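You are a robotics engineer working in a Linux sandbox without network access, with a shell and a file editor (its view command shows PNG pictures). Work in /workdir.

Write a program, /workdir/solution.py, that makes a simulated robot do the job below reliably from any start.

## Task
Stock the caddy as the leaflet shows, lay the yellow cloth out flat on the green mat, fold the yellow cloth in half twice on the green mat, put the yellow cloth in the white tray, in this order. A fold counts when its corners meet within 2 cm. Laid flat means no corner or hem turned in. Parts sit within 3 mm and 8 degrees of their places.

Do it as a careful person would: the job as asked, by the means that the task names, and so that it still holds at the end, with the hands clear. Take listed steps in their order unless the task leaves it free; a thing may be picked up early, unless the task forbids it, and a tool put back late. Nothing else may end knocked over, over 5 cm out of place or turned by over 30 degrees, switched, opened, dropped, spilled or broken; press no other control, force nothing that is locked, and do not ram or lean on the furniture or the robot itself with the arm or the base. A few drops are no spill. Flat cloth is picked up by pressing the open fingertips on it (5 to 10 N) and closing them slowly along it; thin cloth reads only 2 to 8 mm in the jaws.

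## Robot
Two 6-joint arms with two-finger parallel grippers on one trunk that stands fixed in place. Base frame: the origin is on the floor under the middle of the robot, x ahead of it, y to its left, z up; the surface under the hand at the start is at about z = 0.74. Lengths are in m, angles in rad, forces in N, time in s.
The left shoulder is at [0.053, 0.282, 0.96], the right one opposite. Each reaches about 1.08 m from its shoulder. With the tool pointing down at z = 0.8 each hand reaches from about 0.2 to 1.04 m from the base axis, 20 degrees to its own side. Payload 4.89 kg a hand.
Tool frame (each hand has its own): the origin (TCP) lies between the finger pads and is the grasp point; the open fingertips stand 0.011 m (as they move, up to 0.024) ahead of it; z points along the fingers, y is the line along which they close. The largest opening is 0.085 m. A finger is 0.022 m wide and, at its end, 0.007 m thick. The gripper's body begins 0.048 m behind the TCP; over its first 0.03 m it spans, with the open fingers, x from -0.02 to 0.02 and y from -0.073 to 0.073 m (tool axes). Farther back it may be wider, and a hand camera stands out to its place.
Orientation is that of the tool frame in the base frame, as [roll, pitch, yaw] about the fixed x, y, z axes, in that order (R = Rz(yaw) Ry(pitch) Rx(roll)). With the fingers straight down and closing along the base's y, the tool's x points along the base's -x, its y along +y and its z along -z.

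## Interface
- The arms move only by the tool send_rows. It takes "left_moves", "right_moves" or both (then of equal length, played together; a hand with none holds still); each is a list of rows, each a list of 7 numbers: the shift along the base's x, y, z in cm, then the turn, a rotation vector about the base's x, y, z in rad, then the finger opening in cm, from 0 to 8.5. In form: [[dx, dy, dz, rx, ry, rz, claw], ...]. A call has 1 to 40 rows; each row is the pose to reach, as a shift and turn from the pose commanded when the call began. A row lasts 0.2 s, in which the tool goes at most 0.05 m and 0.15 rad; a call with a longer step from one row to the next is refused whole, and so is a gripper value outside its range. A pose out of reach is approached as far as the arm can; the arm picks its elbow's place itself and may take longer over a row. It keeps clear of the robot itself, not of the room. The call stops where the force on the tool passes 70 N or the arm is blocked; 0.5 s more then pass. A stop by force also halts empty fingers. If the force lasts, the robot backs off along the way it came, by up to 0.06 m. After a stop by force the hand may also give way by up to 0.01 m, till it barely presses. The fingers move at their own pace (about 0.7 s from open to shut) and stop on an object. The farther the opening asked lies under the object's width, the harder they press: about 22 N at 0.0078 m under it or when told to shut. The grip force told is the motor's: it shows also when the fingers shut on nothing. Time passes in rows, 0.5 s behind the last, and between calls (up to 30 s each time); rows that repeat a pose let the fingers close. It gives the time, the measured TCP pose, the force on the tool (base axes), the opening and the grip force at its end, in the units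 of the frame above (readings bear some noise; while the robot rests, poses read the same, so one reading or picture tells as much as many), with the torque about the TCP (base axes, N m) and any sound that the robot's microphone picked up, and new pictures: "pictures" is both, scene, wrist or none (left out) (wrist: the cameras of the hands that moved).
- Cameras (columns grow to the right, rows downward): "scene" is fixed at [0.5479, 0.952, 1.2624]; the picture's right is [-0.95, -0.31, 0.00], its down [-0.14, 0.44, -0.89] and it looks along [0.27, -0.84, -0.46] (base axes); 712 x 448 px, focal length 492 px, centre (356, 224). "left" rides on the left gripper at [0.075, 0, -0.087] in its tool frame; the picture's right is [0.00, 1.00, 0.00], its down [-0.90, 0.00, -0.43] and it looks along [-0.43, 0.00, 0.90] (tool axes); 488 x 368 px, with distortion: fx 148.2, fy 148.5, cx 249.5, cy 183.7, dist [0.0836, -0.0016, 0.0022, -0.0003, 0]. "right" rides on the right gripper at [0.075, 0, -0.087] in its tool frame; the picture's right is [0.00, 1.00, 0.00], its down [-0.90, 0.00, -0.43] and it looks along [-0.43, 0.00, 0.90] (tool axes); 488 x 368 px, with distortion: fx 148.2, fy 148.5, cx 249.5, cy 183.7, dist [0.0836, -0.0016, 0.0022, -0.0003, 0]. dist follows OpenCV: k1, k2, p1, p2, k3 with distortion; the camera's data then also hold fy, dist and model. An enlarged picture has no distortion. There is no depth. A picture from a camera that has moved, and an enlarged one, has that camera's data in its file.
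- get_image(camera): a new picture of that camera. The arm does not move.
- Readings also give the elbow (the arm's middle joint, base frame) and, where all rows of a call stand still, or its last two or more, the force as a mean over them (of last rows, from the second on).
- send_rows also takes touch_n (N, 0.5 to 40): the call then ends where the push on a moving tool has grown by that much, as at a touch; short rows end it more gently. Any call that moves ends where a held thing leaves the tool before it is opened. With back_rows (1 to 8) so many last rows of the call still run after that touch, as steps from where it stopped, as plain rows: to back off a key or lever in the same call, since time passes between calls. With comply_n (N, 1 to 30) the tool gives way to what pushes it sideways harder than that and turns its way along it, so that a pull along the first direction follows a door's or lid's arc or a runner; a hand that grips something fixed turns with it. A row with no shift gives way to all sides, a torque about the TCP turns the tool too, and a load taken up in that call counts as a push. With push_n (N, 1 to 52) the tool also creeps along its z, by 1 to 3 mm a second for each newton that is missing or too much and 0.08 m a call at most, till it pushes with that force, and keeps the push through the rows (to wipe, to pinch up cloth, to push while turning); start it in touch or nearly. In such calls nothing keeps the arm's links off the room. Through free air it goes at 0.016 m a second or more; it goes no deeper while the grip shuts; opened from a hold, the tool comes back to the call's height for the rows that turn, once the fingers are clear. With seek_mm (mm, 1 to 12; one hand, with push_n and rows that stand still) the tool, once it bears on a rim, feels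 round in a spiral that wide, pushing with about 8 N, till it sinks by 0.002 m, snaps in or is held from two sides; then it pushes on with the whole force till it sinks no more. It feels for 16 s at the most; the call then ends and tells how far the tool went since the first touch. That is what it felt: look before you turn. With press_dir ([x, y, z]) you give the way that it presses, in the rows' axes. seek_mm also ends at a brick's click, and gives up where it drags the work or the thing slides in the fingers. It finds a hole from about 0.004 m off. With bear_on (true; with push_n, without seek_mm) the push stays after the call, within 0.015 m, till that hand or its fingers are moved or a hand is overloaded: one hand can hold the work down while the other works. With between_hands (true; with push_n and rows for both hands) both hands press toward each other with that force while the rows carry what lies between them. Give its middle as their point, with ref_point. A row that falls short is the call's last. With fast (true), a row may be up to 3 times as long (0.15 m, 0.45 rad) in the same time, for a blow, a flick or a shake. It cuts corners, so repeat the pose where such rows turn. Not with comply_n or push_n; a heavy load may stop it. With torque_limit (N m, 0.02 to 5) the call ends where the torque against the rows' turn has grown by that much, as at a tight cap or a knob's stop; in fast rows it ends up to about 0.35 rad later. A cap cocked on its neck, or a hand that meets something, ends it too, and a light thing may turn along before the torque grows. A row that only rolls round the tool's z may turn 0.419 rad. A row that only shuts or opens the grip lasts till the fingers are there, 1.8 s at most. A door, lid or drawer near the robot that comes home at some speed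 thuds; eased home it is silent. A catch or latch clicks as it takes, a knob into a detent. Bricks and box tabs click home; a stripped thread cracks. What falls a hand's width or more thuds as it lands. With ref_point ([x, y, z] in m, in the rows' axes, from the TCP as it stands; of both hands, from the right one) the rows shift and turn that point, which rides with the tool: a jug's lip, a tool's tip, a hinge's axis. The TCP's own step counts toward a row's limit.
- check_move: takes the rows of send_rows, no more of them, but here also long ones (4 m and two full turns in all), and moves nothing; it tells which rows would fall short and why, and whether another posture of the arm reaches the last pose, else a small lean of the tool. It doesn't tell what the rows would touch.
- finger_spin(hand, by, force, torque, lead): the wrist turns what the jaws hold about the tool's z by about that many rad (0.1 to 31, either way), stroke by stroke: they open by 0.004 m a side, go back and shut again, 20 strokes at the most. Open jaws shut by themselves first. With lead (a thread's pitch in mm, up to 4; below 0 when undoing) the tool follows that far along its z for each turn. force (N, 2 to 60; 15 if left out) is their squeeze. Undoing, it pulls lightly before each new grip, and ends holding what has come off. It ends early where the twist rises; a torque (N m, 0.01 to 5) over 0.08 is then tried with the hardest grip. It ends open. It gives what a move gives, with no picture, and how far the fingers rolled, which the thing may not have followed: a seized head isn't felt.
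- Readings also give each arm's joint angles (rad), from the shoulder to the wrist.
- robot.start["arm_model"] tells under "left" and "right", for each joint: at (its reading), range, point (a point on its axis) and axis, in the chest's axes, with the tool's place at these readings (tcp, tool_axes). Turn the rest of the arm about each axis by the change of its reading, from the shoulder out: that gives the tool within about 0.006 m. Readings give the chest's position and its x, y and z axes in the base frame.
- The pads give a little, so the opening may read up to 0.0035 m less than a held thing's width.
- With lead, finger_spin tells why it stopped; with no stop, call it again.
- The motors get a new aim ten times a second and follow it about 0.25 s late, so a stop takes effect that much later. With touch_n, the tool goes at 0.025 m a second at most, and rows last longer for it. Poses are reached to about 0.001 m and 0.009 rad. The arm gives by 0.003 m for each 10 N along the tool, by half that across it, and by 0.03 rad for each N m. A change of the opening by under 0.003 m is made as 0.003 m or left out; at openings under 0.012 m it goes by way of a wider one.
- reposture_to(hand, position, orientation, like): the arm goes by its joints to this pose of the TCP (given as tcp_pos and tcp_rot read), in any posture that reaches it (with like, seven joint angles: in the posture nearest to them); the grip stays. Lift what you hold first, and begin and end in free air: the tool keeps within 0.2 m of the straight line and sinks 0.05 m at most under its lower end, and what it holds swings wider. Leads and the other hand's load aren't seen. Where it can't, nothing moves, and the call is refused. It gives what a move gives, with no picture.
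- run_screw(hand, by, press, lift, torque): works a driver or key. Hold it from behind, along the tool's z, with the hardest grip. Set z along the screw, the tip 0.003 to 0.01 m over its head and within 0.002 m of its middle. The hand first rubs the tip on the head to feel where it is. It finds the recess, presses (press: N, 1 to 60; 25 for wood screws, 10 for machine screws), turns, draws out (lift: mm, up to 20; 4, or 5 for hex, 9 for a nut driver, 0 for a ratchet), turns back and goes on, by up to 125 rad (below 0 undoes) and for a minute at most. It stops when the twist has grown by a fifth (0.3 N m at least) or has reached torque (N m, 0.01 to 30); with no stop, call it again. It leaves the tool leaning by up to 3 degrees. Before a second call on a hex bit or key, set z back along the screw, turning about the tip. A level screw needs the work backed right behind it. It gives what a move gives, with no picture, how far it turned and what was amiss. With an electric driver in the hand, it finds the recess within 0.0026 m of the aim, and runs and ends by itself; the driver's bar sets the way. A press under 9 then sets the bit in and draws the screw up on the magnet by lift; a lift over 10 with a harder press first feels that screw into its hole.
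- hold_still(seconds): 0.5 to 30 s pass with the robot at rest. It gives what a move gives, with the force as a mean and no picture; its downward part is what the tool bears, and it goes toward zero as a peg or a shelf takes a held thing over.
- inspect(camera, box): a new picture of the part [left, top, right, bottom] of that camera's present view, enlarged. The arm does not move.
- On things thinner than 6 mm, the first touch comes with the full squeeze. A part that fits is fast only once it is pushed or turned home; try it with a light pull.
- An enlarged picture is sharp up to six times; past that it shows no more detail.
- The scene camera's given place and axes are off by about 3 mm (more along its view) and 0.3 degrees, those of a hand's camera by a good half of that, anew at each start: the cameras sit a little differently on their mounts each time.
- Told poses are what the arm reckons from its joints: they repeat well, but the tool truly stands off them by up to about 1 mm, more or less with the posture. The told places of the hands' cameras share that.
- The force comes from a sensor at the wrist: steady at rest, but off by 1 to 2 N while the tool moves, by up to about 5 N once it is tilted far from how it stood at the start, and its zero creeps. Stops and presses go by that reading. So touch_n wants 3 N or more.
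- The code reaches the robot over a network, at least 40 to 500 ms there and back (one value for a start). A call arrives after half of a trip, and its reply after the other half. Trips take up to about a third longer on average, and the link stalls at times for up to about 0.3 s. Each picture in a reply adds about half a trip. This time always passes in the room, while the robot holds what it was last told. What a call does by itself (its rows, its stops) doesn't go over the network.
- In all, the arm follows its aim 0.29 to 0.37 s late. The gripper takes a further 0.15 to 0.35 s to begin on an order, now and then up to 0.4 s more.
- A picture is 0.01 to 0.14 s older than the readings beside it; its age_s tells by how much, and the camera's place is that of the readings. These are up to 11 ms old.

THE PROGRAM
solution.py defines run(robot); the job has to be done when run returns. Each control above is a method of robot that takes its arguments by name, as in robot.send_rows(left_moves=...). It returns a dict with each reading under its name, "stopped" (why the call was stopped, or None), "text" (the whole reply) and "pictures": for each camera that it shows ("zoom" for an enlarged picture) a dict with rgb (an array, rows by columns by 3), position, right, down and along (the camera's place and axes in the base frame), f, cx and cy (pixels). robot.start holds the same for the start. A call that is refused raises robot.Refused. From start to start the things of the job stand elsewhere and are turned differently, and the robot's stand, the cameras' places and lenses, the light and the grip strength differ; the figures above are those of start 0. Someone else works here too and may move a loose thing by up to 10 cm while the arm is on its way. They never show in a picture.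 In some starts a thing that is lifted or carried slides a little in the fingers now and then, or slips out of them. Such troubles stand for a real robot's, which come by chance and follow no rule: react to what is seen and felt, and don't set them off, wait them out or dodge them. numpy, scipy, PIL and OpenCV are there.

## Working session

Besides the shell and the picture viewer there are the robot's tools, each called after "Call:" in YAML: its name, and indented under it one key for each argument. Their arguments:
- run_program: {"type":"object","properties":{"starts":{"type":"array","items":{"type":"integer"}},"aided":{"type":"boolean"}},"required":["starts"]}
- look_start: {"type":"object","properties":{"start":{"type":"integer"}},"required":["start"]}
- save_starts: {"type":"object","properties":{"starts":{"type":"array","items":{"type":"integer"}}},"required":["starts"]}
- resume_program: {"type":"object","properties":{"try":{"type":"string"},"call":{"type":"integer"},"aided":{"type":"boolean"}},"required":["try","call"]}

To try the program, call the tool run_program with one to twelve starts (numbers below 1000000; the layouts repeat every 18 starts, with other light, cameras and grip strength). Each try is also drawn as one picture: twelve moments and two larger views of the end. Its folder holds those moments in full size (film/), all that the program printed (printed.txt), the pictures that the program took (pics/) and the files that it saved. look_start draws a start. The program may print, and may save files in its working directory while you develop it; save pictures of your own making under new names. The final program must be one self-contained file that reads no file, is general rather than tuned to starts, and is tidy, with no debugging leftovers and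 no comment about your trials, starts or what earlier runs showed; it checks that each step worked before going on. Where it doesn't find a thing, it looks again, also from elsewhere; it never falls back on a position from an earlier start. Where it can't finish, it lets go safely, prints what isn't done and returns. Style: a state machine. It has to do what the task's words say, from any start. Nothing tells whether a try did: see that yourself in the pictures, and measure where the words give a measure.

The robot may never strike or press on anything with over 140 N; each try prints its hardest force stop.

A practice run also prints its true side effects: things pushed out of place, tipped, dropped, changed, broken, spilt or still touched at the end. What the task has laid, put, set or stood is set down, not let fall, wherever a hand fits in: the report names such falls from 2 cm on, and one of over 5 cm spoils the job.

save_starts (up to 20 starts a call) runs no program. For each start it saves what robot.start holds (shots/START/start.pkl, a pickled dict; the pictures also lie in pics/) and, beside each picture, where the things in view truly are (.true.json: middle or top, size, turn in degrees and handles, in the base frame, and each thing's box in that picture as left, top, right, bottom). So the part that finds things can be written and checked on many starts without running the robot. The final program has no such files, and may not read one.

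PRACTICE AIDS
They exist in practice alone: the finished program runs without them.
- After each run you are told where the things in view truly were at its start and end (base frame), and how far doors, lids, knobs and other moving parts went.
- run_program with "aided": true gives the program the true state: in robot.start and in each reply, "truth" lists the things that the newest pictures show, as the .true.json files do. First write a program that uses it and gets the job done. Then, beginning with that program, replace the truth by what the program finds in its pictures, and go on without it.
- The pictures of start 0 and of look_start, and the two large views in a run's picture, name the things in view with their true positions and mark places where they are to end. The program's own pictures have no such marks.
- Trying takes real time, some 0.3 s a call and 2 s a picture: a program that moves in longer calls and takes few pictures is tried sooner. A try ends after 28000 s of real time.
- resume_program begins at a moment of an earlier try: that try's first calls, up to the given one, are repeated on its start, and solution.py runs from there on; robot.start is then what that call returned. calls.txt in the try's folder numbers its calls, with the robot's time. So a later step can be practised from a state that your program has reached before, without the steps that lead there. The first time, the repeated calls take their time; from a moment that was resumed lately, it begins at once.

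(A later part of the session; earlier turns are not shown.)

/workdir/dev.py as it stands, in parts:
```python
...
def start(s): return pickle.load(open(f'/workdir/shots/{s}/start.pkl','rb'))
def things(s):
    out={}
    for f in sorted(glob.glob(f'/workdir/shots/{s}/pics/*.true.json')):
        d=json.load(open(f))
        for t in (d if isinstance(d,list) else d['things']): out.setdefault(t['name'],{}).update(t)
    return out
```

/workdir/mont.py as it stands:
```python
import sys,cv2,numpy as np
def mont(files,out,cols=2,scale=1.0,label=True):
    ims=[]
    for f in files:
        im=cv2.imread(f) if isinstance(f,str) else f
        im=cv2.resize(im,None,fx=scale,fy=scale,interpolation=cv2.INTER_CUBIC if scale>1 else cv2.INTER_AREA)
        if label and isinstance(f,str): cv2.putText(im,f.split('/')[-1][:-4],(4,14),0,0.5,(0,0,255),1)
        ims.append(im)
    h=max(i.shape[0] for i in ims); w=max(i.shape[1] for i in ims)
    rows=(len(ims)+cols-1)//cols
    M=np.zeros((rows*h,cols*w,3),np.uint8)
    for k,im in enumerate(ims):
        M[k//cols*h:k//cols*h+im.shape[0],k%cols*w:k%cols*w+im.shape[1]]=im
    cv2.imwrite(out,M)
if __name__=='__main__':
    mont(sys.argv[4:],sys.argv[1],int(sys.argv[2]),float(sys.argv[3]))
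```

```bash
cd /workdir && cat src/clv.py src/cl4.py src/exp7.py; cat build.py zz.py dev.py
```

```text
SIDE=0.295
MAT_Z=0.742
def cloth_mask(rgb):
    f = rgb.astype(np.float32) + 4
    yellow, red = np.log(f[..., 1] / f[..., 2]), np.log(f[..., 0] / f[..., 1])
    plain = (f[..., 1] > 70) & (yellow < 0.5) & (red > -0.15)
    bench = np.median(yellow[plain]) if plain.sum() > 200 else 0.2
    return ndimage.binary_fill_holes(ndimage.binary_opening((yellow > bench + 0.3) & (red > -0.1) & (red < 0.5) & (f[..., 1] > 25), iterations=1))

def resample(outline, step=0.001):
    closed = ndimage.gaussian_filter1d(outline, 1.0, axis=0, mode="wrap")
    closed = np.vstack([closed, closed[:1]])
    run = np.r_[0, np.cumsum(np.linalg.norm(np.diff(closed, axis=0), axis=1))]
    marks = np.arange(0, run[-1], step)
    points = np.stack([np.interp(marks, run, closed[:, k]) for k in (0, 1)], 1)
    area = np.sum(points[:, 0] * np.roll(points[:, 1], -1) - points[:, 1] * np.roll(points[:, 0], -1))
    return points if area > 0 else points[::-1]

def fit_line(points):
    middle = points.mean(0)
    direction = np.linalg.svd(points - middle, full_matrices=False)[2][0]
    direction *= np.sign(direction @ (points[-1] - points[0]))
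    return middle, direction, float(np.sqrt(np.mean(((points - middle) @ across(direction)) ** 2)))

class Corner:
    def __init__(self, outline, index):
        self.index = index
        (p, a, ra), (q, b, rb) = (fit_line(outline[(index + s * np.arange(5, 32)) % len(outline)]) for s in (1, -1))
        self.hems = a, b
        self.angle = math.acos(np.clip(a @ b, -1, 1))
        self.inward = unit(a + b)
        sine = a @ across(b)
        self.tip = p + a * ((q - p) @ across(b)) / sine if abs(sine) > 0.3 else outline[index]
        self.blunt = float(np.linalg.norm(outline - self.tip, axis=1).min())
        self.flaw = abs(self.angle - math.pi / 2) / 0.15 + self.blunt / 0.0015 + (ra + rb) / 0.0006
    def __repr__(s): return f"C({s.tip.round(3)} a{math.degrees(s.angle):.0f} b{s.blunt*1000:.1f} f{s.flaw:.1f})"

def find_corners(outline):
    ahead, behind = np.roll(outline, -15, 0) - outline, np.roll(outline, 15, 0) - outline
    angle = np.arctan2(ahead[:, 0] * behind[:, 1] - ahead[:, 1] * behind[:, 0], (ahead * behind).sum(1)) % (2 * math.pi)
    peaks = (angle == ndimage.minimum_filter1d(angle, 31, mode="wrap")) & (angle < 2.4)
    return [Corner(outline, i) for i in np.flatnonzero(peaks)]

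def ctruth(g):
    c=true_thing(g,'yellow cloth')
    if c: log('   cloth',c['own_corners'],c['lies_open'],c['top_z'])
    return c

OVERHANG = 0.03


def facing(hand, lean):
    """Fingers closing along x, swung forward by `lean`, with the camera on the outer side."""
    return leaned(tool(-SIDES[hand] * math.pi / 2), (1, 0), lean)


class Cloth:
    def __init__(self, rig, mat, edge):
        self.rig, self.mat, self.edge = rig, mat, edge

    def pose(self, hand, pos, rot, opening=None):
        return pos, self.rig.within_reach(hand, pos, rot), opening

    def tip(self, hand):
        return self.rig.pos(hand) + TIP * self.rig.rot(hand)[:, 2]

    def by_tip(self, hand, tip, rot, opening=None):
        rot = self.rig.within_reach(hand, tip - TIP * rot[:, 2], rot)
        return tip - TIP * rot[:, 2], rot, opening

    def go(self, **ways):
        options = {k: ways.pop(k) for k in list(ways) if k not in HANDS}
        stop = self.rig.move(**{h: [self.by_tip(h, *w) for w in way] for h, way in ways.items()}, **options)
        if stop:
            raise Failure(stop)

    def park(self, hand):
        return vec(0.55, SIDES[hand] * 0.34, 1.03), tool(), OPEN

    def look(self, hand, low, high, tag, pos=None, rot=None):
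        rig = self.rig
        middle = (vec(*low) + vec(*high)) / 2
        pos = at(middle + vec(-0.05, 0), 1.03) if pos is None else pos
        rig.move(**{hand: [self.pose(hand, pos, tool(0, 0.2) if rot is None else rot, OPEN)]})
        chart = Chart(rig.zoom(hand, box_points(low, high, MAT_Z), tag), low, high, 0.743)
        self.truth = ctruth(rig)
        return resample(chart.outline(cloth_mask(chart.rgb)))

    def close(self, hand, tag):
        t = self.tip(hand)
        self.rig.zoom(hand, box_points(t[:2] - 0.04, t[:2] + 0.04, t[2] - 0.03, t[2] + 0.03), tag); ctruth(self.rig)

    def wide(self, hand, tag):
        t = self.tip(hand)
        self.rig.zoom(hand, box_points(t[:2] - 0.05, t[:2] + 0.05, t[2] - 0.2, t[2] + 0.01), tag); ctruth(self.rig)

    def side(self, tag):
        self.rig.zoom('scene', box_points((self.edge - 0.1, self.mat[1] - 0.2), (self.edge + 0.35, self.mat[1] + 0.2), 0.7, 1.05), tag); ctruth(self.rig)

    def slide(self, *shifts, force=4, **spots):
        """Presses the fingertips on the cloth and draws it along."""
        rig = self.rig
        rots = {h: tool() for h in spots}
        self.go(**{h: [(at(p, 0.80), rots[h], 0.02), (at(p, 0.75), rots[h])] for h, p in spots.items()})
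        press = dict(push_n=force, press_dir=[0, 0, -1])
        rig.move(**{h: [(None, None, None)] * 4 + [(rig.pos(h) + at(shift, 0), None, None) for shift in shifts] for h in spots}, step=0.015, hold=1, **press)
        rig.move(**{h: [(rig.pos(h) + 0.05 * UP, None, None)] for h in spots})

    def take_overhang(self, **ys):
        rig = self.rig
        lean = PAR['lean']
        ahead, above = vec(math.sin(lean), 0, -math.cos(lean)), vec(math.cos(lean), 0, math.sin(lean))
        def lower_finger(h, gap, z, opening):
            return vec(self.edge - gap, ys[h], z) + above * opening / 2 - ahead * fingertip(opening), facing(h, lean), opening
        def move(*marks, **options):
            stop = rig.move(**{h: [lower_finger(h, *m) for m in marks] for h in ys}, **options)
            if stop: raise Failure(stop)
        self.go(**{h: [(vec(self.edge - 0.02, y, 0.85), facing(h, 0.5), 0.06)] for h, y in ys.items()})
        move((0.04, 0.76, 0.06), (0.045, 0.705, 0.06), (0.007, 0.705, 0.06))
        for h in ys: self.close(h, 'pre')
        move((0.007, 0.740, 0.055), step=0.012, hold=1)
        move((0.007, 0.741, 0.03), (0.007, 0.741, 0.012), (0.007, 0.741, 0.0), hold=2)
        for h in ys: self.close(h, 'grip')
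        move((0.007, 0.78, 0.0))
        log('EDGE', {h: (rig.width(h), rig.last[h + '_finger_force']) for h in ys})
        if any(rig.width(h) < 0.0008 for h in ys): raise Failure('missed')

    def pinch(self, opening=0.048, force=8, **spots):
        rig = self.rig
        poses = {}
        for h, (point, direction) in spots.items():
            yaw = wrap(bearing(direction) - math.pi / 2, math.pi)
            sign = np.sign(heading(yaw) @ (point - rig.shoulder[h][:2]))
            for pitch in np.arange(0, 0.7, 0.03):
                rot = tool(yaw, sign * pitch)
                pos = at(point + sign * heading(yaw) * min(0.006, 0.04 * pitch), MAT_Z + 0.001 + 0.011 * math.sin(pitch)) - TIP * rot[:, 2]
                if rig.reaches(h, pos + 0.03 * UP, rot): break
            else: raise Failure('out of reach')
            poses[h] = pos, rot
        rig.move(**{h: [self.pose(h, p + 0.06 * UP, r, opening), (p + 0.03 * UP, r, None), (p + 0.006 * UP, r, None)] for h, (p, r) in poses.items()})
        press = dict(push_n=force, press_dir=[0, 0, -1])
        def go(ws, **k): rig.move(**{h: [(None, None, w) for w in ws] for h in poses}, **press, **k)
        go([opening] * 5)
        for f in (0.6, 0.3, 0): go([opening * f] * 2, grip_step=0.009)
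        rig.move(**{h: [self.pose(h, rig.pos(h) + 0.025 * UP, rig.rot(h))] for h in poses}, step=0.013)
        log('PINCH', {h: (rig.width(h), rig.last[h + '_finger_force']) for h in poses})
        if any(rig.width(h) < 0.0008 for h in poses): raise Failure('missed')

    def pair(self, marks, span, y, rots, **options):
        self.go(**{h: [(vec(x, y + s * span / 2, z), rots[h]) for x, z in marks] for h, s in SIDES.items()}, **options)

    def release(self, hands, opening=0.02):
        rig = self.rig
        rig.move(**{h: [(None, None, opening)] for h in hands}, hold=1)
        rig.move(**{h: [self.pose(h, rig.pos(h) - 0.04 * rig.rot(h)[:, 2], rig.rot(h)), self.pose(h, rig.pos(h) - 0.04 * rig.rot(h)[:, 2] + 0.06 * UP, rig.rot(h))] for h in hands})

    def level(self, h):
        return bearing(self.rig.rot(h)[:, 1]) - math.pi / 2

    def first_corner(self, low, high):
        rig = self.rig
        o = self.look('right', low, high, 'heap')
        cs = find_corners(o); log(cs)
        c = min(cs, key=lambda c: c.flaw)
        y = max(c.tip[1], -0.25)
        self.slide(vec(self.edge - c.tip[0], y - c.tip[1]), vec(self.edge - OVERHANG - c.tip[0], y - c.tip[1]), right=c.tip + unit(c.inward + vec(1, 0)) * 0.052)
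        o = self.look('right', (self.edge - 0.07, y - 0.1), (self.edge + 0.1, y + 0.1), 'over', vec(self.edge + 0.03, y, 0.88))
        out = o[o[:, 0] < self.edge - 0.006]; log('overhang', self.edge - o[:, 0].min())
        self.take_overhang(right=(out[:, 1].mean() + o[o[:, 0].argmin(), 1]) / 2)

    def kite(self):
        rig, mat = self.rig, self.mat
        x0 = mat[0] - 0.06; yC = mat[1] + 0.13
        p = self.tip('right')
        self.go(right=[(at(p[:2] + vec(0.06, 0), 0.92), facing('right', 0.5)), (at(p[:2] + vec(0.1, 0), 1.13), facing('right', 0)), (vec(x0, yC, 1.16), tool())], hold=3)
        self.side('hang'); self.wide('right','A1')
        self.go(right=[(vec(x0, yC - 0.43 * t, 1.15 - 0.385 * min(1, t * 1.05)), leaned(tool(), (0, 1), 0.4 * t)) for t in np.linspace(0, 1, 6)[1:]], step=0.035)
        A = self.tip('right')[:2]
        o = self.look('left', (x0 - 0.2, A[1] + 0.03), (x0 + 0.2, A[1] + 0.46), 'kite', vec(x0 - 0.05, A[1] + 0.36, 1.0))
        dist = np.linalg.norm(o - A, axis=1); i = dist.argmax(); C = o[i]; ax = unit(C - A)
        log('A', A, 'C', C, dist.max())
        best = []
        for s in (1, -1):
            n = 40
            while n < 150 and fit_line(o[(i + s * np.arange(12, n + 5)) % len(o)])[2] < 0.002: n += 5
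            n = max(n, 110)
            seg = o[(i + s * np.arange(10, n)) % len(o)]
            P = seg[-28]; lat = (P - A) @ across(ax)
            best.append((n + 100 * abs(lat), P, fit_line(seg[-50:-5])[1], lat))
        log(best)
        _, P, e, lat = max(best, key=lambda b: b[0])
        n = across(e); n = n * np.sign(n @ (A - P))
        self.pinch(left=(P + n * 0.013, e))
        self.lat = lat

    def second_corner(self):
        rig, mat = self.rig, self.mat
        A, Pp = self.tip('right')[:2], self.tip('left')[:2]; span = length(Pp - A)
        rots = {'left': tool(self.level('left') + wrap(math.pi / 2 - bearing(Pp - A))), 'right': rig.rot('right')}
        y = mat[1] - 0.02
        self.pair([(A[0], 0.82)], span - 0.01, (A[1] + Pp[1]) / 2, rots)
        self.pair([(A[0] - 0.03, 0.97), (self.edge - 0.05, 1.02)], span, y, rots, hold=2)
        self.side('hangAP'); self.wide('right','A2')
        xe = self.edge - OVERHANG + SIDE ** 2 / (span + 0.03) - 0.03; log('xe',xe,span)
        self.pair([(self.edge - 0.05, 0.90), (self.edge + 0.05, 0.81), (xe - 0.04, 0.765), (xe, 0.76)], span, y, rots, step=0.035)
        self.release(['left'], 0.03)
        A = self.tip('right')[:2]
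        for k in range(3):
            o = self.look('left', (self.edge - 0.08, A[1] - 0.03), (A[0] + 0.04, A[1] + 0.40), 'tri', vec(self.edge + 0.03, A[1] + 0.22, 0.96))
            D = o[o[:, 0].argmin()]
            cs = find_corners(o); log(cs, [round(length(c.tip - A), 3) for c in cs], 'overhang', self.edge - D[0])
            if self.edge - D[0] > 0.016: break
            c = min(cs, key=lambda c: length(c.tip - D))
            shift = vec(self.edge - OVERHANG - D[0], 0)
            self.go(right=[(self.tip('right') + at(shift, 0.01), rig.rot('right'))])
            self.slide(shift, left=D + unit(c.inward + vec(1, 0)) * 0.052)
            A = self.tip('right')[:2]
        out = o[o[:, 0] < self.edge - 0.006]
        self.take_overhang(left=(out[:, 1].mean() + D[1]) / 2)

    def first_lay(self):
        rig, mat = self.rig, self.mat
        A, D = self.tip('right'), self.tip('left'); log('span', length(A - D))
        span = 0.245
        mid = (A + D) / 2
        def rots(yaw): return {'left': leaned(facing('left', 0), (0, -1), 0.2), 'right': leaned(tool(yaw), (0, 1), 0.4)}
        self.go(left=[(at(D[:2] + vec(0.02, 0), 0.84), facing('left', 0.7))], right=[(at(A[:2], 0.84), rig.rot('right'))])
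        y = mat[1] - 0.03
        self.pair([(mid[0], 1.0), (mid[0], 1.08)], span - 0.06, y, rots(0), hold=3)
        zero = rig.force('left')[1]
        scan = {}
        for yaw in (0, 0.8, 1.57, 2.3, 1.57, 0.8, 0, -0.8, -1.57, -2.3):
            self.pair([(mid[0], 1.08)], span, y, rots(yaw), hold=3)
            scan[yaw] = round(zero - rig.force('left')[1], 2); log('SCAN', yaw, scan[yaw])
            if abs(yaw) == 1.57: self.wide('left', 'D%d' % np.sign(yaw))
        yaw = 1.57 if scan[1.57] + scan[2.3] + scan[0.8] < scan[-1.57] + scan[-2.3] + scan[-0.8] else -1.57
        log('YAW', yaw, 'lat', self.lat)
        self.pair([(mid[0], 1.08)], span, y, rots(0))
        for k in range(8):
            self.pair([(mid[0], 1.08)], span, y, rots(yaw), hold=3)
            pull = zero - rig.force('left')[1]; log('pull', span, pull)
            if pull > 1.5: break
            span += 0.007
        inward = rots(yaw)
        self.pair([(self.edge - 0.05, 1.07)], span, y, inward, hold=2)
        self.side('hangAD')
        xe = self.edge - OVERHANG + SIDE - 0.025
        self.pair([(self.edge - 0.05, 0.92), (self.edge + 0.06, 0.82), (xe - 0.04, 0.772), (xe, 0.765)], span, y, inward, step=0.035)
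        self.release(HANDS)

    def survey(self, tag):
        rig, mat = self.rig, self.mat
        rig.move(left=[self.park('left')], right=[self.pose('right', vec(mat[0] - 0.12, mat[1] - 0.06, 1.0), tool(0, 0.2), OPEN)])
        o = self.look('right', (self.edge - 0.07, mat[1] - 0.24), mat + 0.23, tag)
        cs = find_corners(o); log(tag, cs, 'area', cv2.contourArea((o * 1000).astype(np.float32)))
        m = o.mean(0)
        return o, {k: max(cs, key=lambda c: (c.tip - m) @ vec(*k)) for k in ((1, 1), (1, -1), (-1, 1), (-1, -1))}

    def second_lay(self, q):
        rig, mat = self.rig, self.mat
        near = {h: q[-1, s].tip for h, s in SIDES.items()}
        shift = vec(self.edge - OVERHANG - max(p[0] for p in near.values()), 0)
        log('near', near, shift)
        if not 0.26 < length(near['left'] - near['right']) < 0.32: raise Failure('no hem')
        if shift[0] < -0.008:
            self.slide(shift, **{h: near[h] + vec(0.05, -s * 0.03) for h, s in SIDES.items()})
        self.take_overhang(**{h: near[h][1] - s * 0.014 for h, s in SIDES.items()})
        span = length(self.tip('left') - self.tip('right')); log('span', span)
        self.pair([(self.edge + 0.05, 0.88)], span, mat[1], {h: facing(h, 0.7) for h in HANDS})
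        rots = {h: facing(h, 0.0) for h in HANDS}
        self.pair([(mat[0] - 0.02, 1.07)], span, mat[1], rots, hold=2)
        for k in range(8):
            pull = (rig.force('right')[1] - rig.force('left')[1]) / 2; log('pull', span, pull)
            if pull > 2: break
            span += 0.005
            self.pair([(mat[0] - 0.02, 1.07)], span, mat[1], rots, hold=2)
        self.side('hangBC')
        xs = mat[0] + 0.175; xe = mat[0] - 0.14
        self.pair([(xs, 1.035)], span, mat[1], {h: facing(h, 0.35) for h in HANDS}, hold=2)
        self.go(**{h: [(vec(xs + (xe - xs) * t, mat[1] + s * span / 2, 1.035 - 0.28 * min(1, t * 1.1)), facing(h, 0.35 + 0.45 * t)) for t in np.linspace(0, 1, 6)[1:]] for h, s in SIDES.items()}, step=0.035)
        self.release(HANDS)
PAR=dict(lean=1.1)
def run(robot):
    g=Rig(robot)
    g.move(right=[(vec(0.68,-0.2,1.03),tool(0,0.2),OPEN)],left=[(vec(0.55,0.34,1.03),tool(),OPEN)],pictures='wrist'); g.truth=g.last['truth']
    mat=vec(*true_thing(g,'green mat')['top'])[:2]
    w=Cloth(g,mat,mat[0]-0.226)
    try:
        w.first_corner((0.55,mat[1]-0.55),(0.98,mat[1]-0.12))
        w.kite()
        w.second_corner()
        w.first_lay()
        o,q=w.survey('lay1')
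        w.second_lay(q)
        o,q=w.survey('lay2')
    except Exception as e:
        import traceback; log(traceback.format_exc()); print(repr(e)[:200])
import sys,re
final='--final' in sys.argv
parts=[a for a in sys.argv[1:] if not a.startswith('--')]
txt='\n\n'.join(open(f'src/{p}.py').read() for p in parts)
if final:
    txt='\n'.join(l for l in txt.split('\n') if not l.rstrip().endswith('#dbg'))
    txt=re.sub(r'\n{4,}','\n\n\n',txt)
open('solution.py','w').write(txt)
compile(txt,'solution.py','exec')
print('built',len(txt.split('\n')),'lines')
# zz.py run cols width starts(comma) tags(comma|all)
import sys,glob,pickle,cv2,numpy as np
from mont import mont
run,cols,W=sys.argv[1],int(sys.argv[2]),int(sys.argv[3]); ims=[]
tags=sys.argv[5].split(',') if len(sys.argv)>5 else None
for s in sys.argv[4].split(','):
    for f in sorted(glob.glob(f'runs/{run}_start{s}/z*.pkl')):
        tag=f.split('/')[-1][5:-4]
        if tags and tag not in tags: continue
        im=pickle.load(open(f,'rb'))['pic']['rgb'][:,:,::-1].copy()
        if im.shape[1]>500: im=im[:,62:650]
        im=cv2.resize(im,(W,int(W*0.762)),interpolation=cv2.INTER_AREA)
        cv2.putText(im,f"{s} {f.split('/')[-1][1:-4]}",(3,14),0,0.5,(0,0,255),2); ims.append(im)
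mont(ims,'tmp/m.png',cols,1.0)
import pickle,glob,json,sys,numpy as np,cv2
from mont import mont
def load(*parts):
    src='\n'.join(open(f'/workdir/src/{p}.py').read() for p in parts).replace('open("log.txt", "w")','open("/dev/null","w")')
    return src
def start(s): return pickle.load(open(f'/workdir/shots/{s}/start.pkl','rb'))
def things(s):
    out={}
    for f in sorted(glob.glob(f'/workdir/shots/{s}/pics/*.true.json')):
        d=json.load(open(f))
        for t in (d if isinstance(d,list) else d['things']): out.setdefault(t['name'],{}).update(t)
    return out
```

View /workdir/start0/pics/000_scene.png

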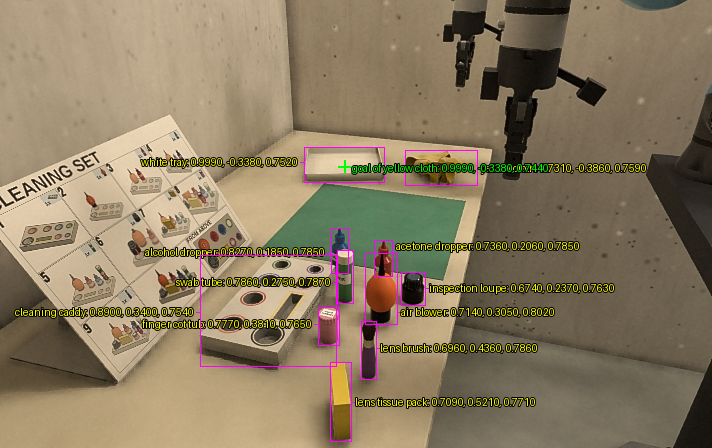

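```bash
cd /workdir && python3 -c "
from dev import *
for k,v in things(0).items(): print(k,{a:b for a,b in v.items() if a not in('name','box')})
"; python3 zz.py 011 6 300 0,1,9 heap,kite,tri,lay1,hangAD,hangAP
```

```text
air blower {'centre': [0.714, 0.305, 0.802], 'size': [0.052, 0.052, 0.125], 'yaw': -87.0, 'tilt': 0, 'foot_top_z': [0.74, 0.865]}
acetone dropper {'centre': [0.736, 0.206, 0.785], 'size': [0.032, 0.032, 0.09], 'yaw': 82.0, 'tilt': 0, 'foot_top_z': [0.74, 0.83]}
alcohol dropper {'centre': [0.827, 0.185, 0.785], 'size': [0.032, 0.032, 0.09], 'yaw': 103.0, 'tilt': 0, 'foot_top_z': [0.74, 0.83]}
swab tube {'centre': [0.786, 0.275, 0.787], 'size': [0.027, 0.027, 0.095], 'yaw': 131.0, 'tilt': 0, 'foot_top_z': [0.74, 0.835]}
inspection loupe {'centre': [0.674, 0.237, 0.763], 'size': [0.04, 0.04, 0.046], 'yaw': -80.0, 'tilt': 0, 'foot_top_z': [0.74, 0.786]}
lens tissue pack {'centre': [0.709, 0.521, 0.771], 'size': [0.07, 0.02, 0.062], 'yaw': 114.0, 'tilt': 0, 'foot_top_z': [0.74, 0.802]}
finger cot tub {'centre': [0.777, 0.381, 0.765], 'size': [0.032, 0.032, 0.05], 'yaw': -3.0, 'tilt': 0, 'foot_top_z': [0.74, 0.79]}
lens brush {'centre': [0.696, 0.436, 0.786], 'size': [0.021, 0.021, 0.092], 'yaw': -100.0, 'tilt': 0, 'foot_top_z': [0.74, 0.832]}
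yellow cloth {'centre': [0.731, -0.386, 0.759], 'corners': [[0.683, -0.299, 0.743], [0.627, -0.472, 0.741], [0.72, -0.513, 0.747], [0.829, -0.4, 0.756]], 'top_z': 0.799, 'own_corners': [[0.697, -0.3, 0.741], [0.743, -0.351, 0.741], [0.735, -0.356, 0.778], [0.627, -0.472, 0.741]], 'lies_open': 0.29}
green mat {'top': [0.82, -0.02, 0.742], 'size': [0.37, 0.38], 'yaw': -90.0}
white tray {'top': [0.999, -0.338, 0.744], 'size': [0.22, 0.22, 0.025], 'yaw': -70.0, 'centre': [0.999, -0.338, 0.752], 'tilt': 0, 'foot_top_z': [0.74, 0.765]}
cleaning caddy {'centre': [0.89, 0.34, 0.754], 'size': [0.245, 0.13, 0.028], 'yaw': -90.0, 'tilt': 0, 'foot_top_z': [0.74, 0.768]}
```

View /workdir/tmp/m.png

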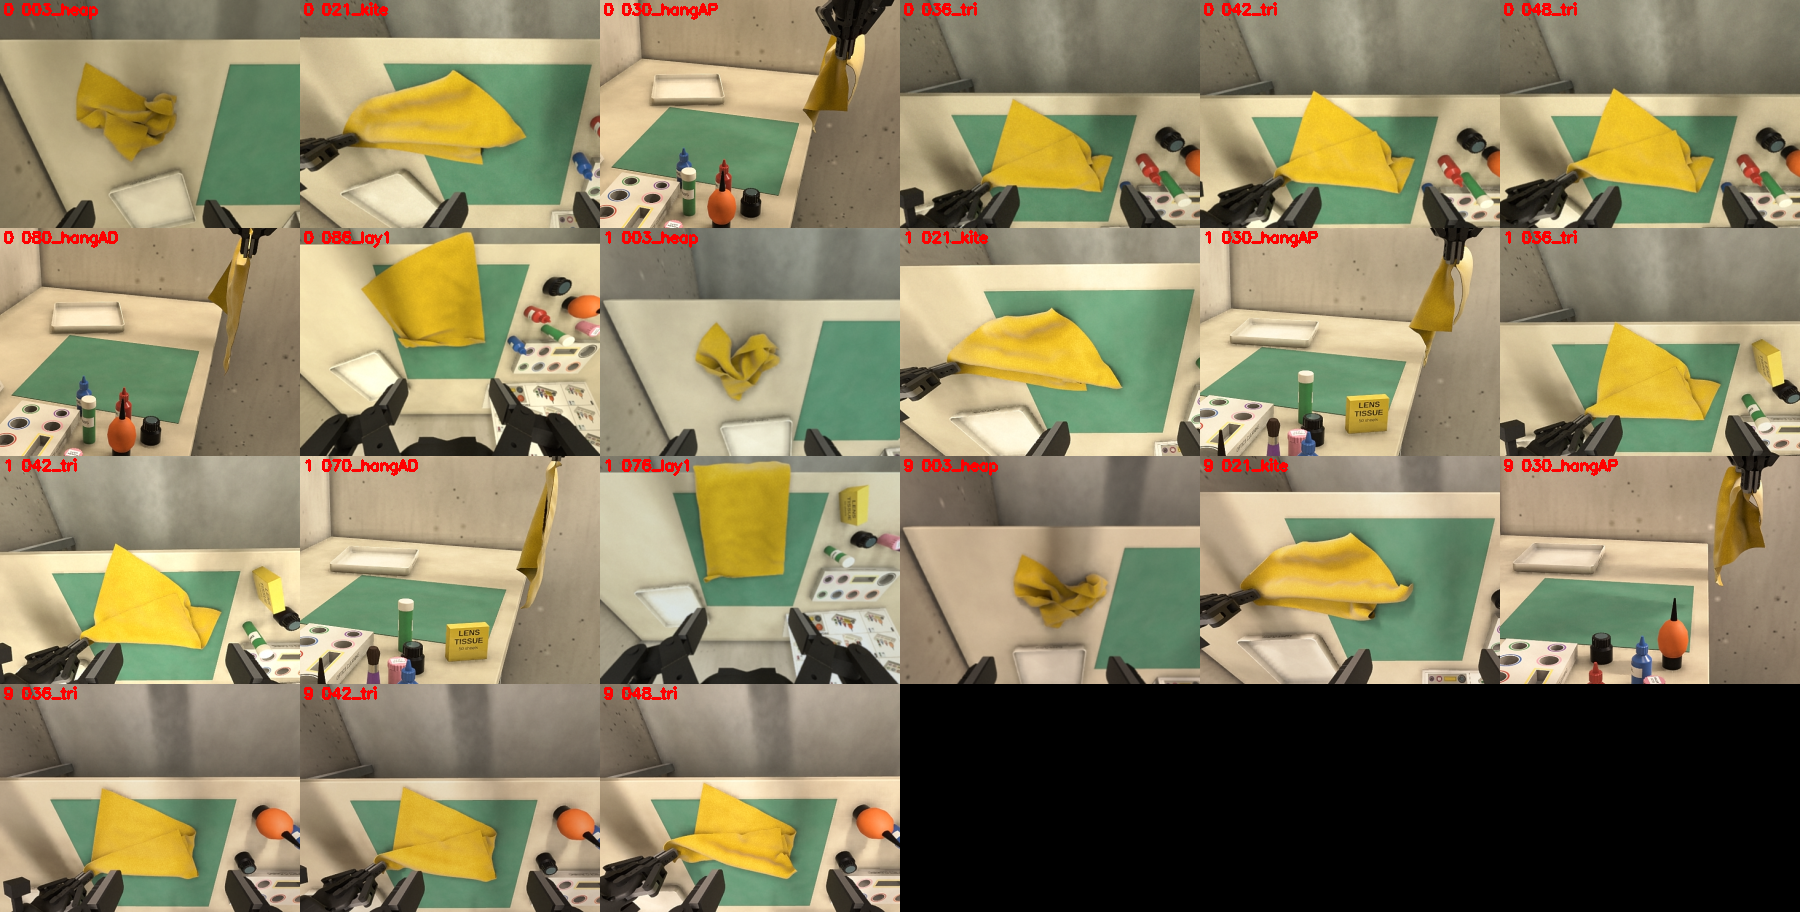

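```bash
cd /workdir && cat src/exp6.py | head -80; ls runs/008_start0 runs/007_start0 | head -70
```

```text
PAR={}
def mk(name,o,i,f,stages): return dict(name=name,open=o/1000,inset=i/1000,force=f,stages=[s/1000 for s in stages])
VARS=[mk('45_20_z0',45,20,8,[27,13,0]),mk('45_20_z2',45,20,8,[27,13,2]),mk('50_28_z3',50,28,8,[30,15,3]),mk('50_28_z15',50,28,8,[30,15,1.5]),
      mk('50_48_z0',50,48,8,[30,15,0]),mk('50_48_z2',50,48,8,[30,15,2]),mk('56_8_z0',56,8,8,[34,16,0]),mk('44_4_z0',44,4,8,[27,13,0]),
      mk('60_16_z2',60,16,8,[36,16,2]),mk('50_28_z0',50,28,8,[30,15,0]),mk('50_38_z2',50,38,8,[30,15,2]),mk('36_10_z0',36,10,8,[22,12,0])]
XS=[]
def run(robot):
    g=Rig(robot); w=Cloth(g)
    key=round(robot.start['right_tcp_pos'][0],4),round(robot.start['right_tcp_pos'][1],4)
    var=VARS[KEYS.index(key)]
    log('VAR',var)
    g.move(right=[(vec(0.68,-0.2,1.03),tool(0,0.2),OPEN)],left=[w.park('left')],pictures='wrist'); g.truth=g.last['truth']
    mat=vec(*true_thing(g,'green mat')['top'])[:2]
    o=w.look('right',(0.55,mat[1]-0.55),(0.98,mat[1]-0.12),'heap')
    c=min(find_corners(o),key=lambda c:c.flaw)
    k=int(np.argmin([length(vec(*p[:2])-c.tip) for p in w.truth['own_corners']]))
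    h='right'; n=0
    def close(tag):
        t=w.tip(h); g.zoom(h,box_points(t[:2]-0.03,t[:2]+0.03,t[2]-0.01,t[2]+0.02),f'{n}{tag}')
    while g.last['time']<150:
        n+=1
        p,r=w.corner_pose(h,c,var)
        g.move(right=[w.pose(h,p+0.06*UP,r,var['open']),(p+0.03*UP,r,None),(p+0.006*UP,r,None)])
        press=dict(push_n=var['force'],press_dir=[0,0,-1])
        g.move(right=[(None,None,var['open'])]*5,**press)
        for i,s in enumerate(var['stages']):
            g.move(right=[(None,None,s)]*2,grip_step=0.009,**press)
            if i==1: close('a')
        w0,f0=g.width(h),g.last['right_finger_force']
        g.move(right=[(g.pos(h)+0.025*UP,None,None)],step=0.013)
        close('b')
        w1,f1=g.width(h),g.last['right_finger_force']
        t=w.tip(h)
        try:
            if n==1:
                w.carry({h:[at(t,1.0),vec(mat[0]-0.05,mat[1]-0.15,1.08)]},{h:[r,tool()]})
                w.carry({h:[vec(mat[0]-0.05,mat[1]-0.15+0.25*s,1.08-0.33*s) for s in (0.3,0.6,1)]},{h:tool()})
            else:
                w.carry({h:[t+at(c.inward*0.03,0.09),at(t[:2]-c.inward*0.005,0.75)]},{h:r})
        except Failure as e: log('FAIL',e)
        w2,f2=g.width(h),g.last['right_finger_force']
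        g.move(right=[(None,None,0.04)],hold=1)
        t=w.tip(h)
        g.move(right=[w.pose(h,at(t[:2]-vec(0.0,0),0.87),tool(0,0.2))])
        g.zoom(h,box_points(t[:2]-0.02,t[:2]+0.02,MAT_Z),f'{n}x'); 
        T=true_thing(g,'yellow cloth'); tp=vec(*T['own_corners'][k])
        if length(tp[:2]-t[:2])>0.1: g.move(right=[w.pose(h,at(tp,0.87),tool(0,0.2))])
        ch=Chart(g.zoom(h,box_points(tp[:2]-0.06,tp[:2]+0.06,MAT_Z),f'{n}c'),tp[:2]-0.07,tp[:2]+0.07,0.744)
        cs=find_corners(resample(ch.outline(cloth_mask(ch.rgb))))
        c=min(cs,key=lambda c:length(c.tip-tp[:2]))
        log('RES',var['name'],n,w0,f0,w1,f1,w2,f2,'z',tp[2],'off',round(length(c.tip-tp[:2]),3),c)
runs/007_start0:
calls.txt
film
film.png
log.txt
pics
printed.txt
solution.py
z004_heap.pkl
z014_kite.pkl
z027_tri.pkl
z038_flat.pkl
z041_heap.pkl
z051_kite.pkl
z064_tri.pkl
z074_hang2.pkl
z081_flat.pkl
z093_flat.pkl
z102_hang2.pkl
z109_flat.pkl
z112_heap.pkl
z117_flat.pkl
z120_heap.pkl
z125_flat.pkl
z128_heap.pkl
z133_flat.pkl
z136_heap.pkl
z141_flat.pkl
z144_heap.pkl
z149_flat.pkl
z152_heap.pkl
z162_kite.pkl
z175_tri.pkl
z183_hang2.pkl
z190_flat.pkl

runs/008_start0:
calls.txt
film
film.png
log.txt
pics
printed.txt
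solution.py
z003_heap.pkl
z008_1a.pkl
z011_1b.pkl
z016_1x.pkl
z017_1c.pkl
z022_2a.pkl
z025_2b.pkl
z029_2x.pkl
z030_2c.pkl
z035_3a.pkl
z038_3b.pkl
z042_3x.pkl
z043_3c.pkl
z048_4a.pkl
z051_4b.pkl
z055_4x.pkl
z056_4c.pkl
z061_5a.pkl
z064_5b.pkl
z068_5x.pkl
z069_5c.pkl
z074_6a.pkl
z077_6b.pkl
z081_6x.pkl
z082_6c.pkl
z087_7a.pkl
```

```bash
cd /workdir && python3 zz.py 008 8 230 0,1,4,5,6,7 1a,1b,1x,1c,2a,2b,2x,2c
```

```text
(no output)
```

View /workdir/tmp/m.png

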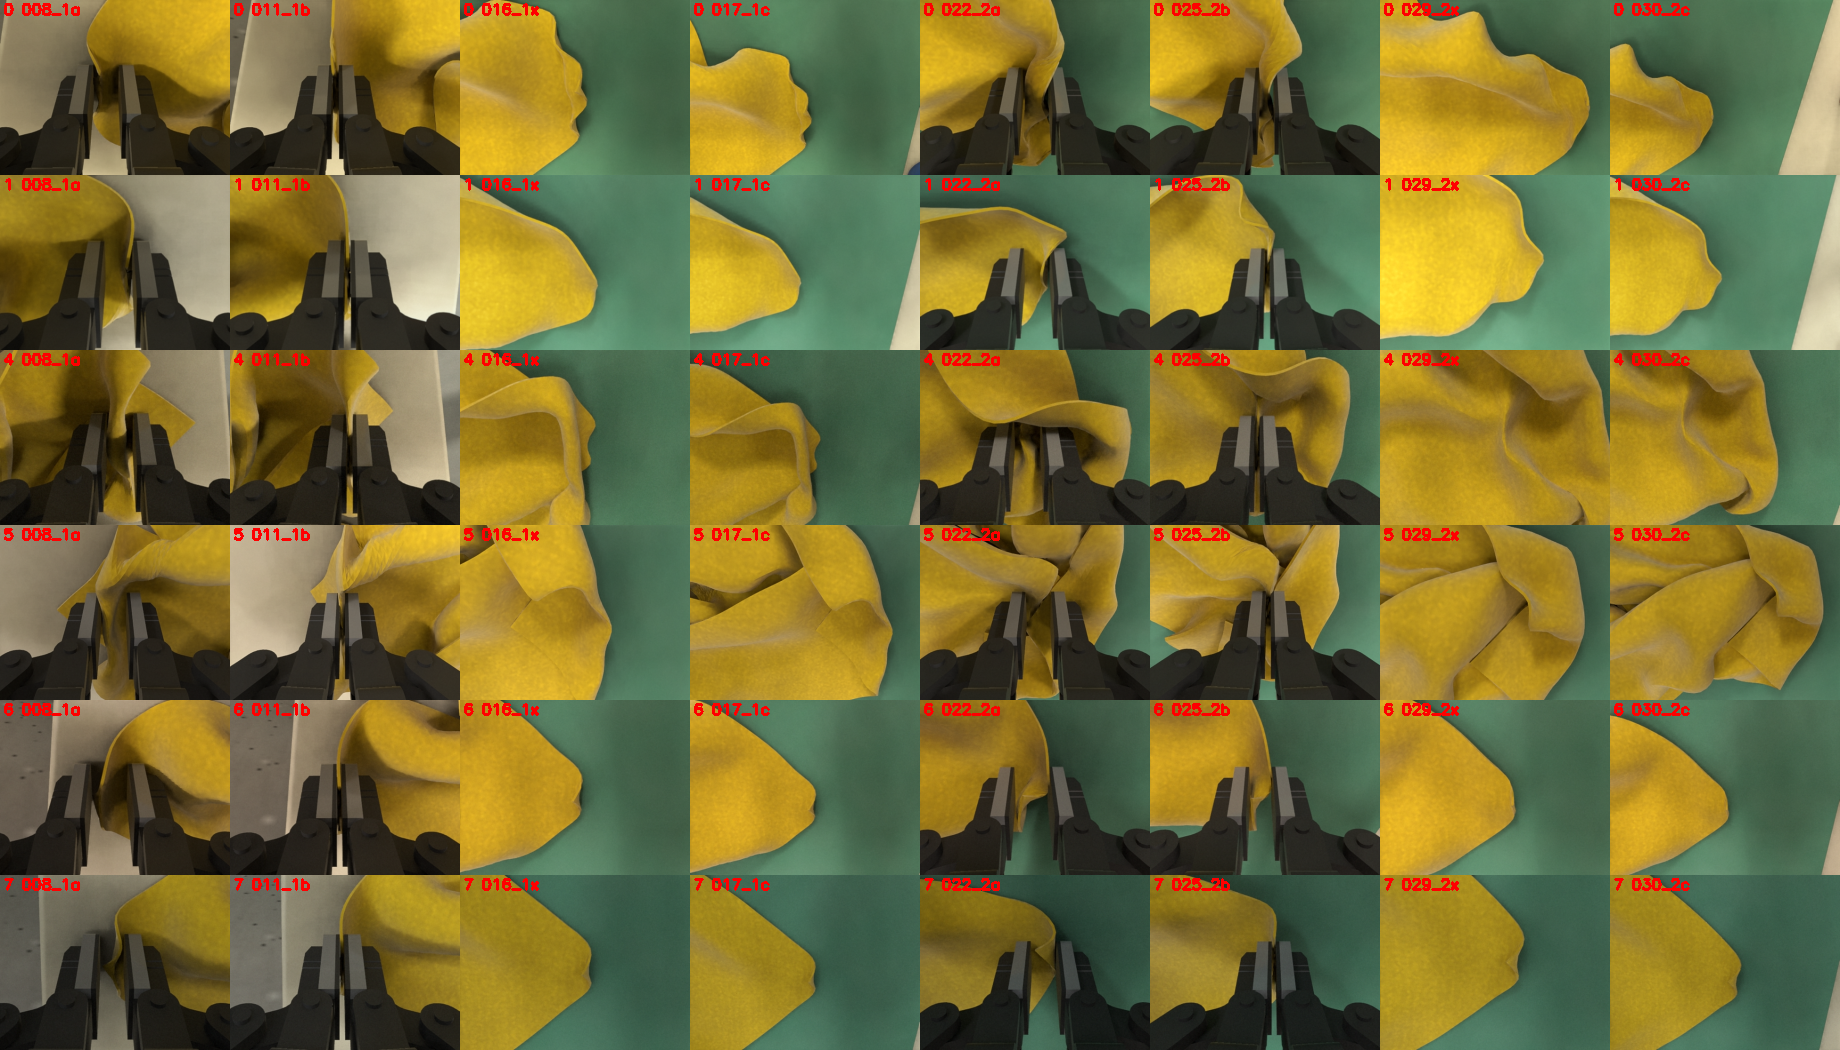

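```bash
cd /workdir && grep -n "def relay" -A28 src/cl3.py; python3 zz.py 007 5 380 0,4 flat
```

```text
182:    def relay(self,mat,q):
183-        rig=self.rig
184-        far={'left':q[1,1],'right':q[1,-1]}
185-        var=next_var(); self.what='far'
186-        ok=self.pinch(var,**{h:self.corner_pose(h,c,var) for h,c in far.items()})
187-        if not all(ok.values()):
188-            rig.move(**{h:[(rig.pos(h)-0.015*UP,None,None)] for h in HANDS})
189-            self.release(HANDS,{h:(0,0) for h in HANDS}); return
190-        span=length(self.tip('left')-self.tip('right'))+PAR['stretch']; log('span',span)
191-        rots={'left':tool(-math.pi/2),'right':tool(math.pi/2)}
192-        self.pair([(mat[0]+0.04,0.86)],span,mat[1],rots)
193-        self.lay(mat,span,rots)
194-    def lay(self,mat,span,rots):
195-        rig=self.rig
196-        self.pair([(mat[0]-0.02,1.05)],span,mat[1],rots,hold=2)
197-        if PAR.get('probe'):
198-            for e in (0.01,0.02): self.pair([(mat[0]-0.02,1.05)],span+e,mat[1],rots,hold=2)
199-        rig.zoom('scene',box_points((mat[0]-0.1,mat[1]-0.2),(mat[0]+0.1,mat[1]+0.2),0.74,1.1),'hang2'); ctruth(rig)
200-        rots={h:leaned(r,(1,0),0.45) for h,r in rots.items()}
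201-        xs=mat[0]+0.165; xe=mat[0]-0.15
202-        self.pair([(xs,1.025)],span,mat[1],rots,hold=2)
203-        self.pair([(xs+(xe-xs)*t,1.025-0.272*min(1,t*1.1)) for t in np.linspace(0,1,6)[1:]],span,mat[1],rots,step=0.035)
204-        self.release(HANDS,{'left':(-0.03,0.01),'right':(-0.03,-0.01)})
205-    def survey(self,mat,tag):
206-        rig=self.rig
207-        rig.move(left=[self.park('left')],right=[self.pose('right',vec(mat[0]-0.07,mat[1]-0.06,1.0),tool(0,0.2),OPEN)])
208-        o=self.look('right',mat-0.21,mat+0.21,tag)
209-        cs=find_corners(o); log(tag,cs,'area',cv2.contourArea((o*1000).astype(np.float32)))
210-        return o,cs
```

View /workdir/tmp/m.png

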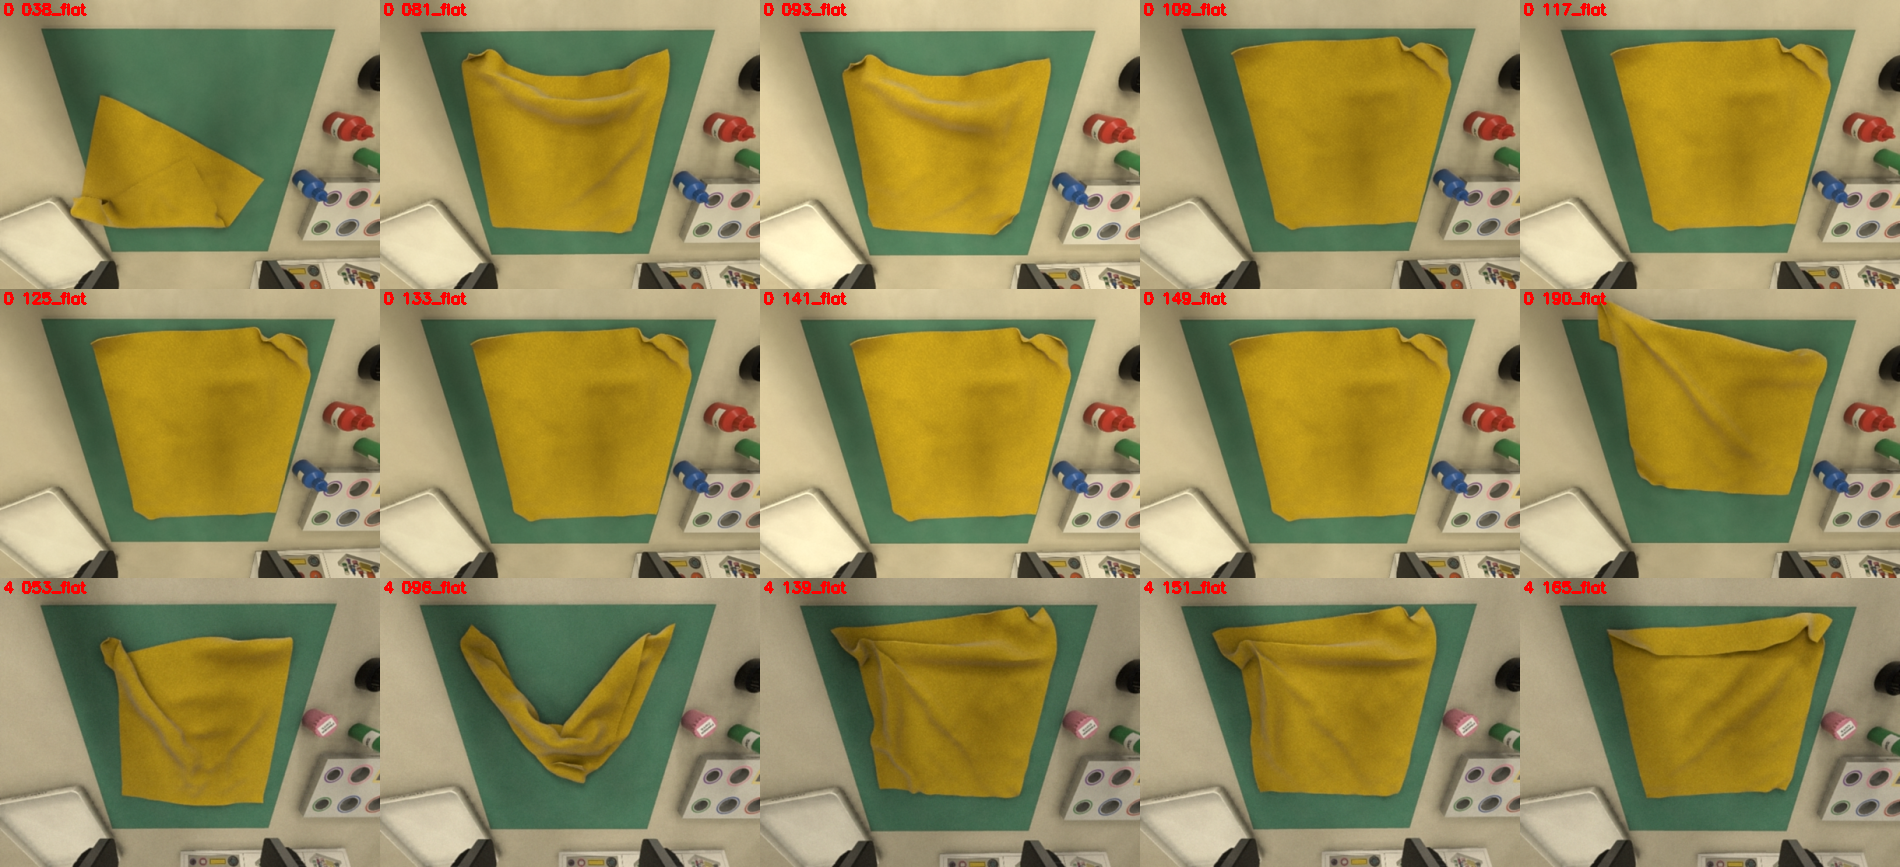

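```bash
cd /workdir && python3 -c "
from dev import *
s=start(0)
print(s['arm_model']['left']['range']); print(s['arm_model']['right']['range'])
for i in range(18):
    t=things(i); m=t['green mat']['top']; c=t['yellow cloth']; tr=t.get('white tray',{})
    print(i,m[:2],'cloth',c['centre'][:2],'A',min(c['own_corners'])[:2],'tray',tr.get('top'),tr.get('yaw'))
"; cat src/keys.py | cut -c1-300; python3 zz.py 008 6 300 0,1,2,3,4,5,6,7,8,9,10,11 heap
```

```text
[[-2.96706, 2.96706], [-1.65806, 1.95477], [0.0, 0.0], [0.03491, 2.86234], [-1.15192, 4.76475], [-2.96706, 2.96706], [-3.05433, 3.05433]]
[[-2.96706, 2.96706], [-1.65806, 1.95477], [0.0, 0.0], [0.03491, 2.86234], [-1.15192, 4.76475], [-2.96706, 2.96706], [-3.05433, 3.05433]]
0 [0.82, -0.02] cloth [0.731, -0.386] A [0.627, -0.472] tray [0.999, -0.338, 0.744] -70.0
KEYS=[(0.6758, -0.2925), (0.6072, -0.2282), (0.5881, -0.3095), (0.4995, -0.2537), (0.5992, -0.3013), (0.5112, -0.2296), (0.5568, -0.2306), (0.6222, -0.3007), (0.568, -0.2973), (0.5635, -0.2071), (0.6565, -0.3469), (0.5694, -0.2342)]Traceback (most recent call last):
  File "<string>", line 6, in <module>
    t=things(i); m=t['green mat']['top']; c=t['yellow cloth']; tr=t.get('white tray',{})
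                   ~^^^^^^^^^^^^^
KeyError: 'green mat'
```

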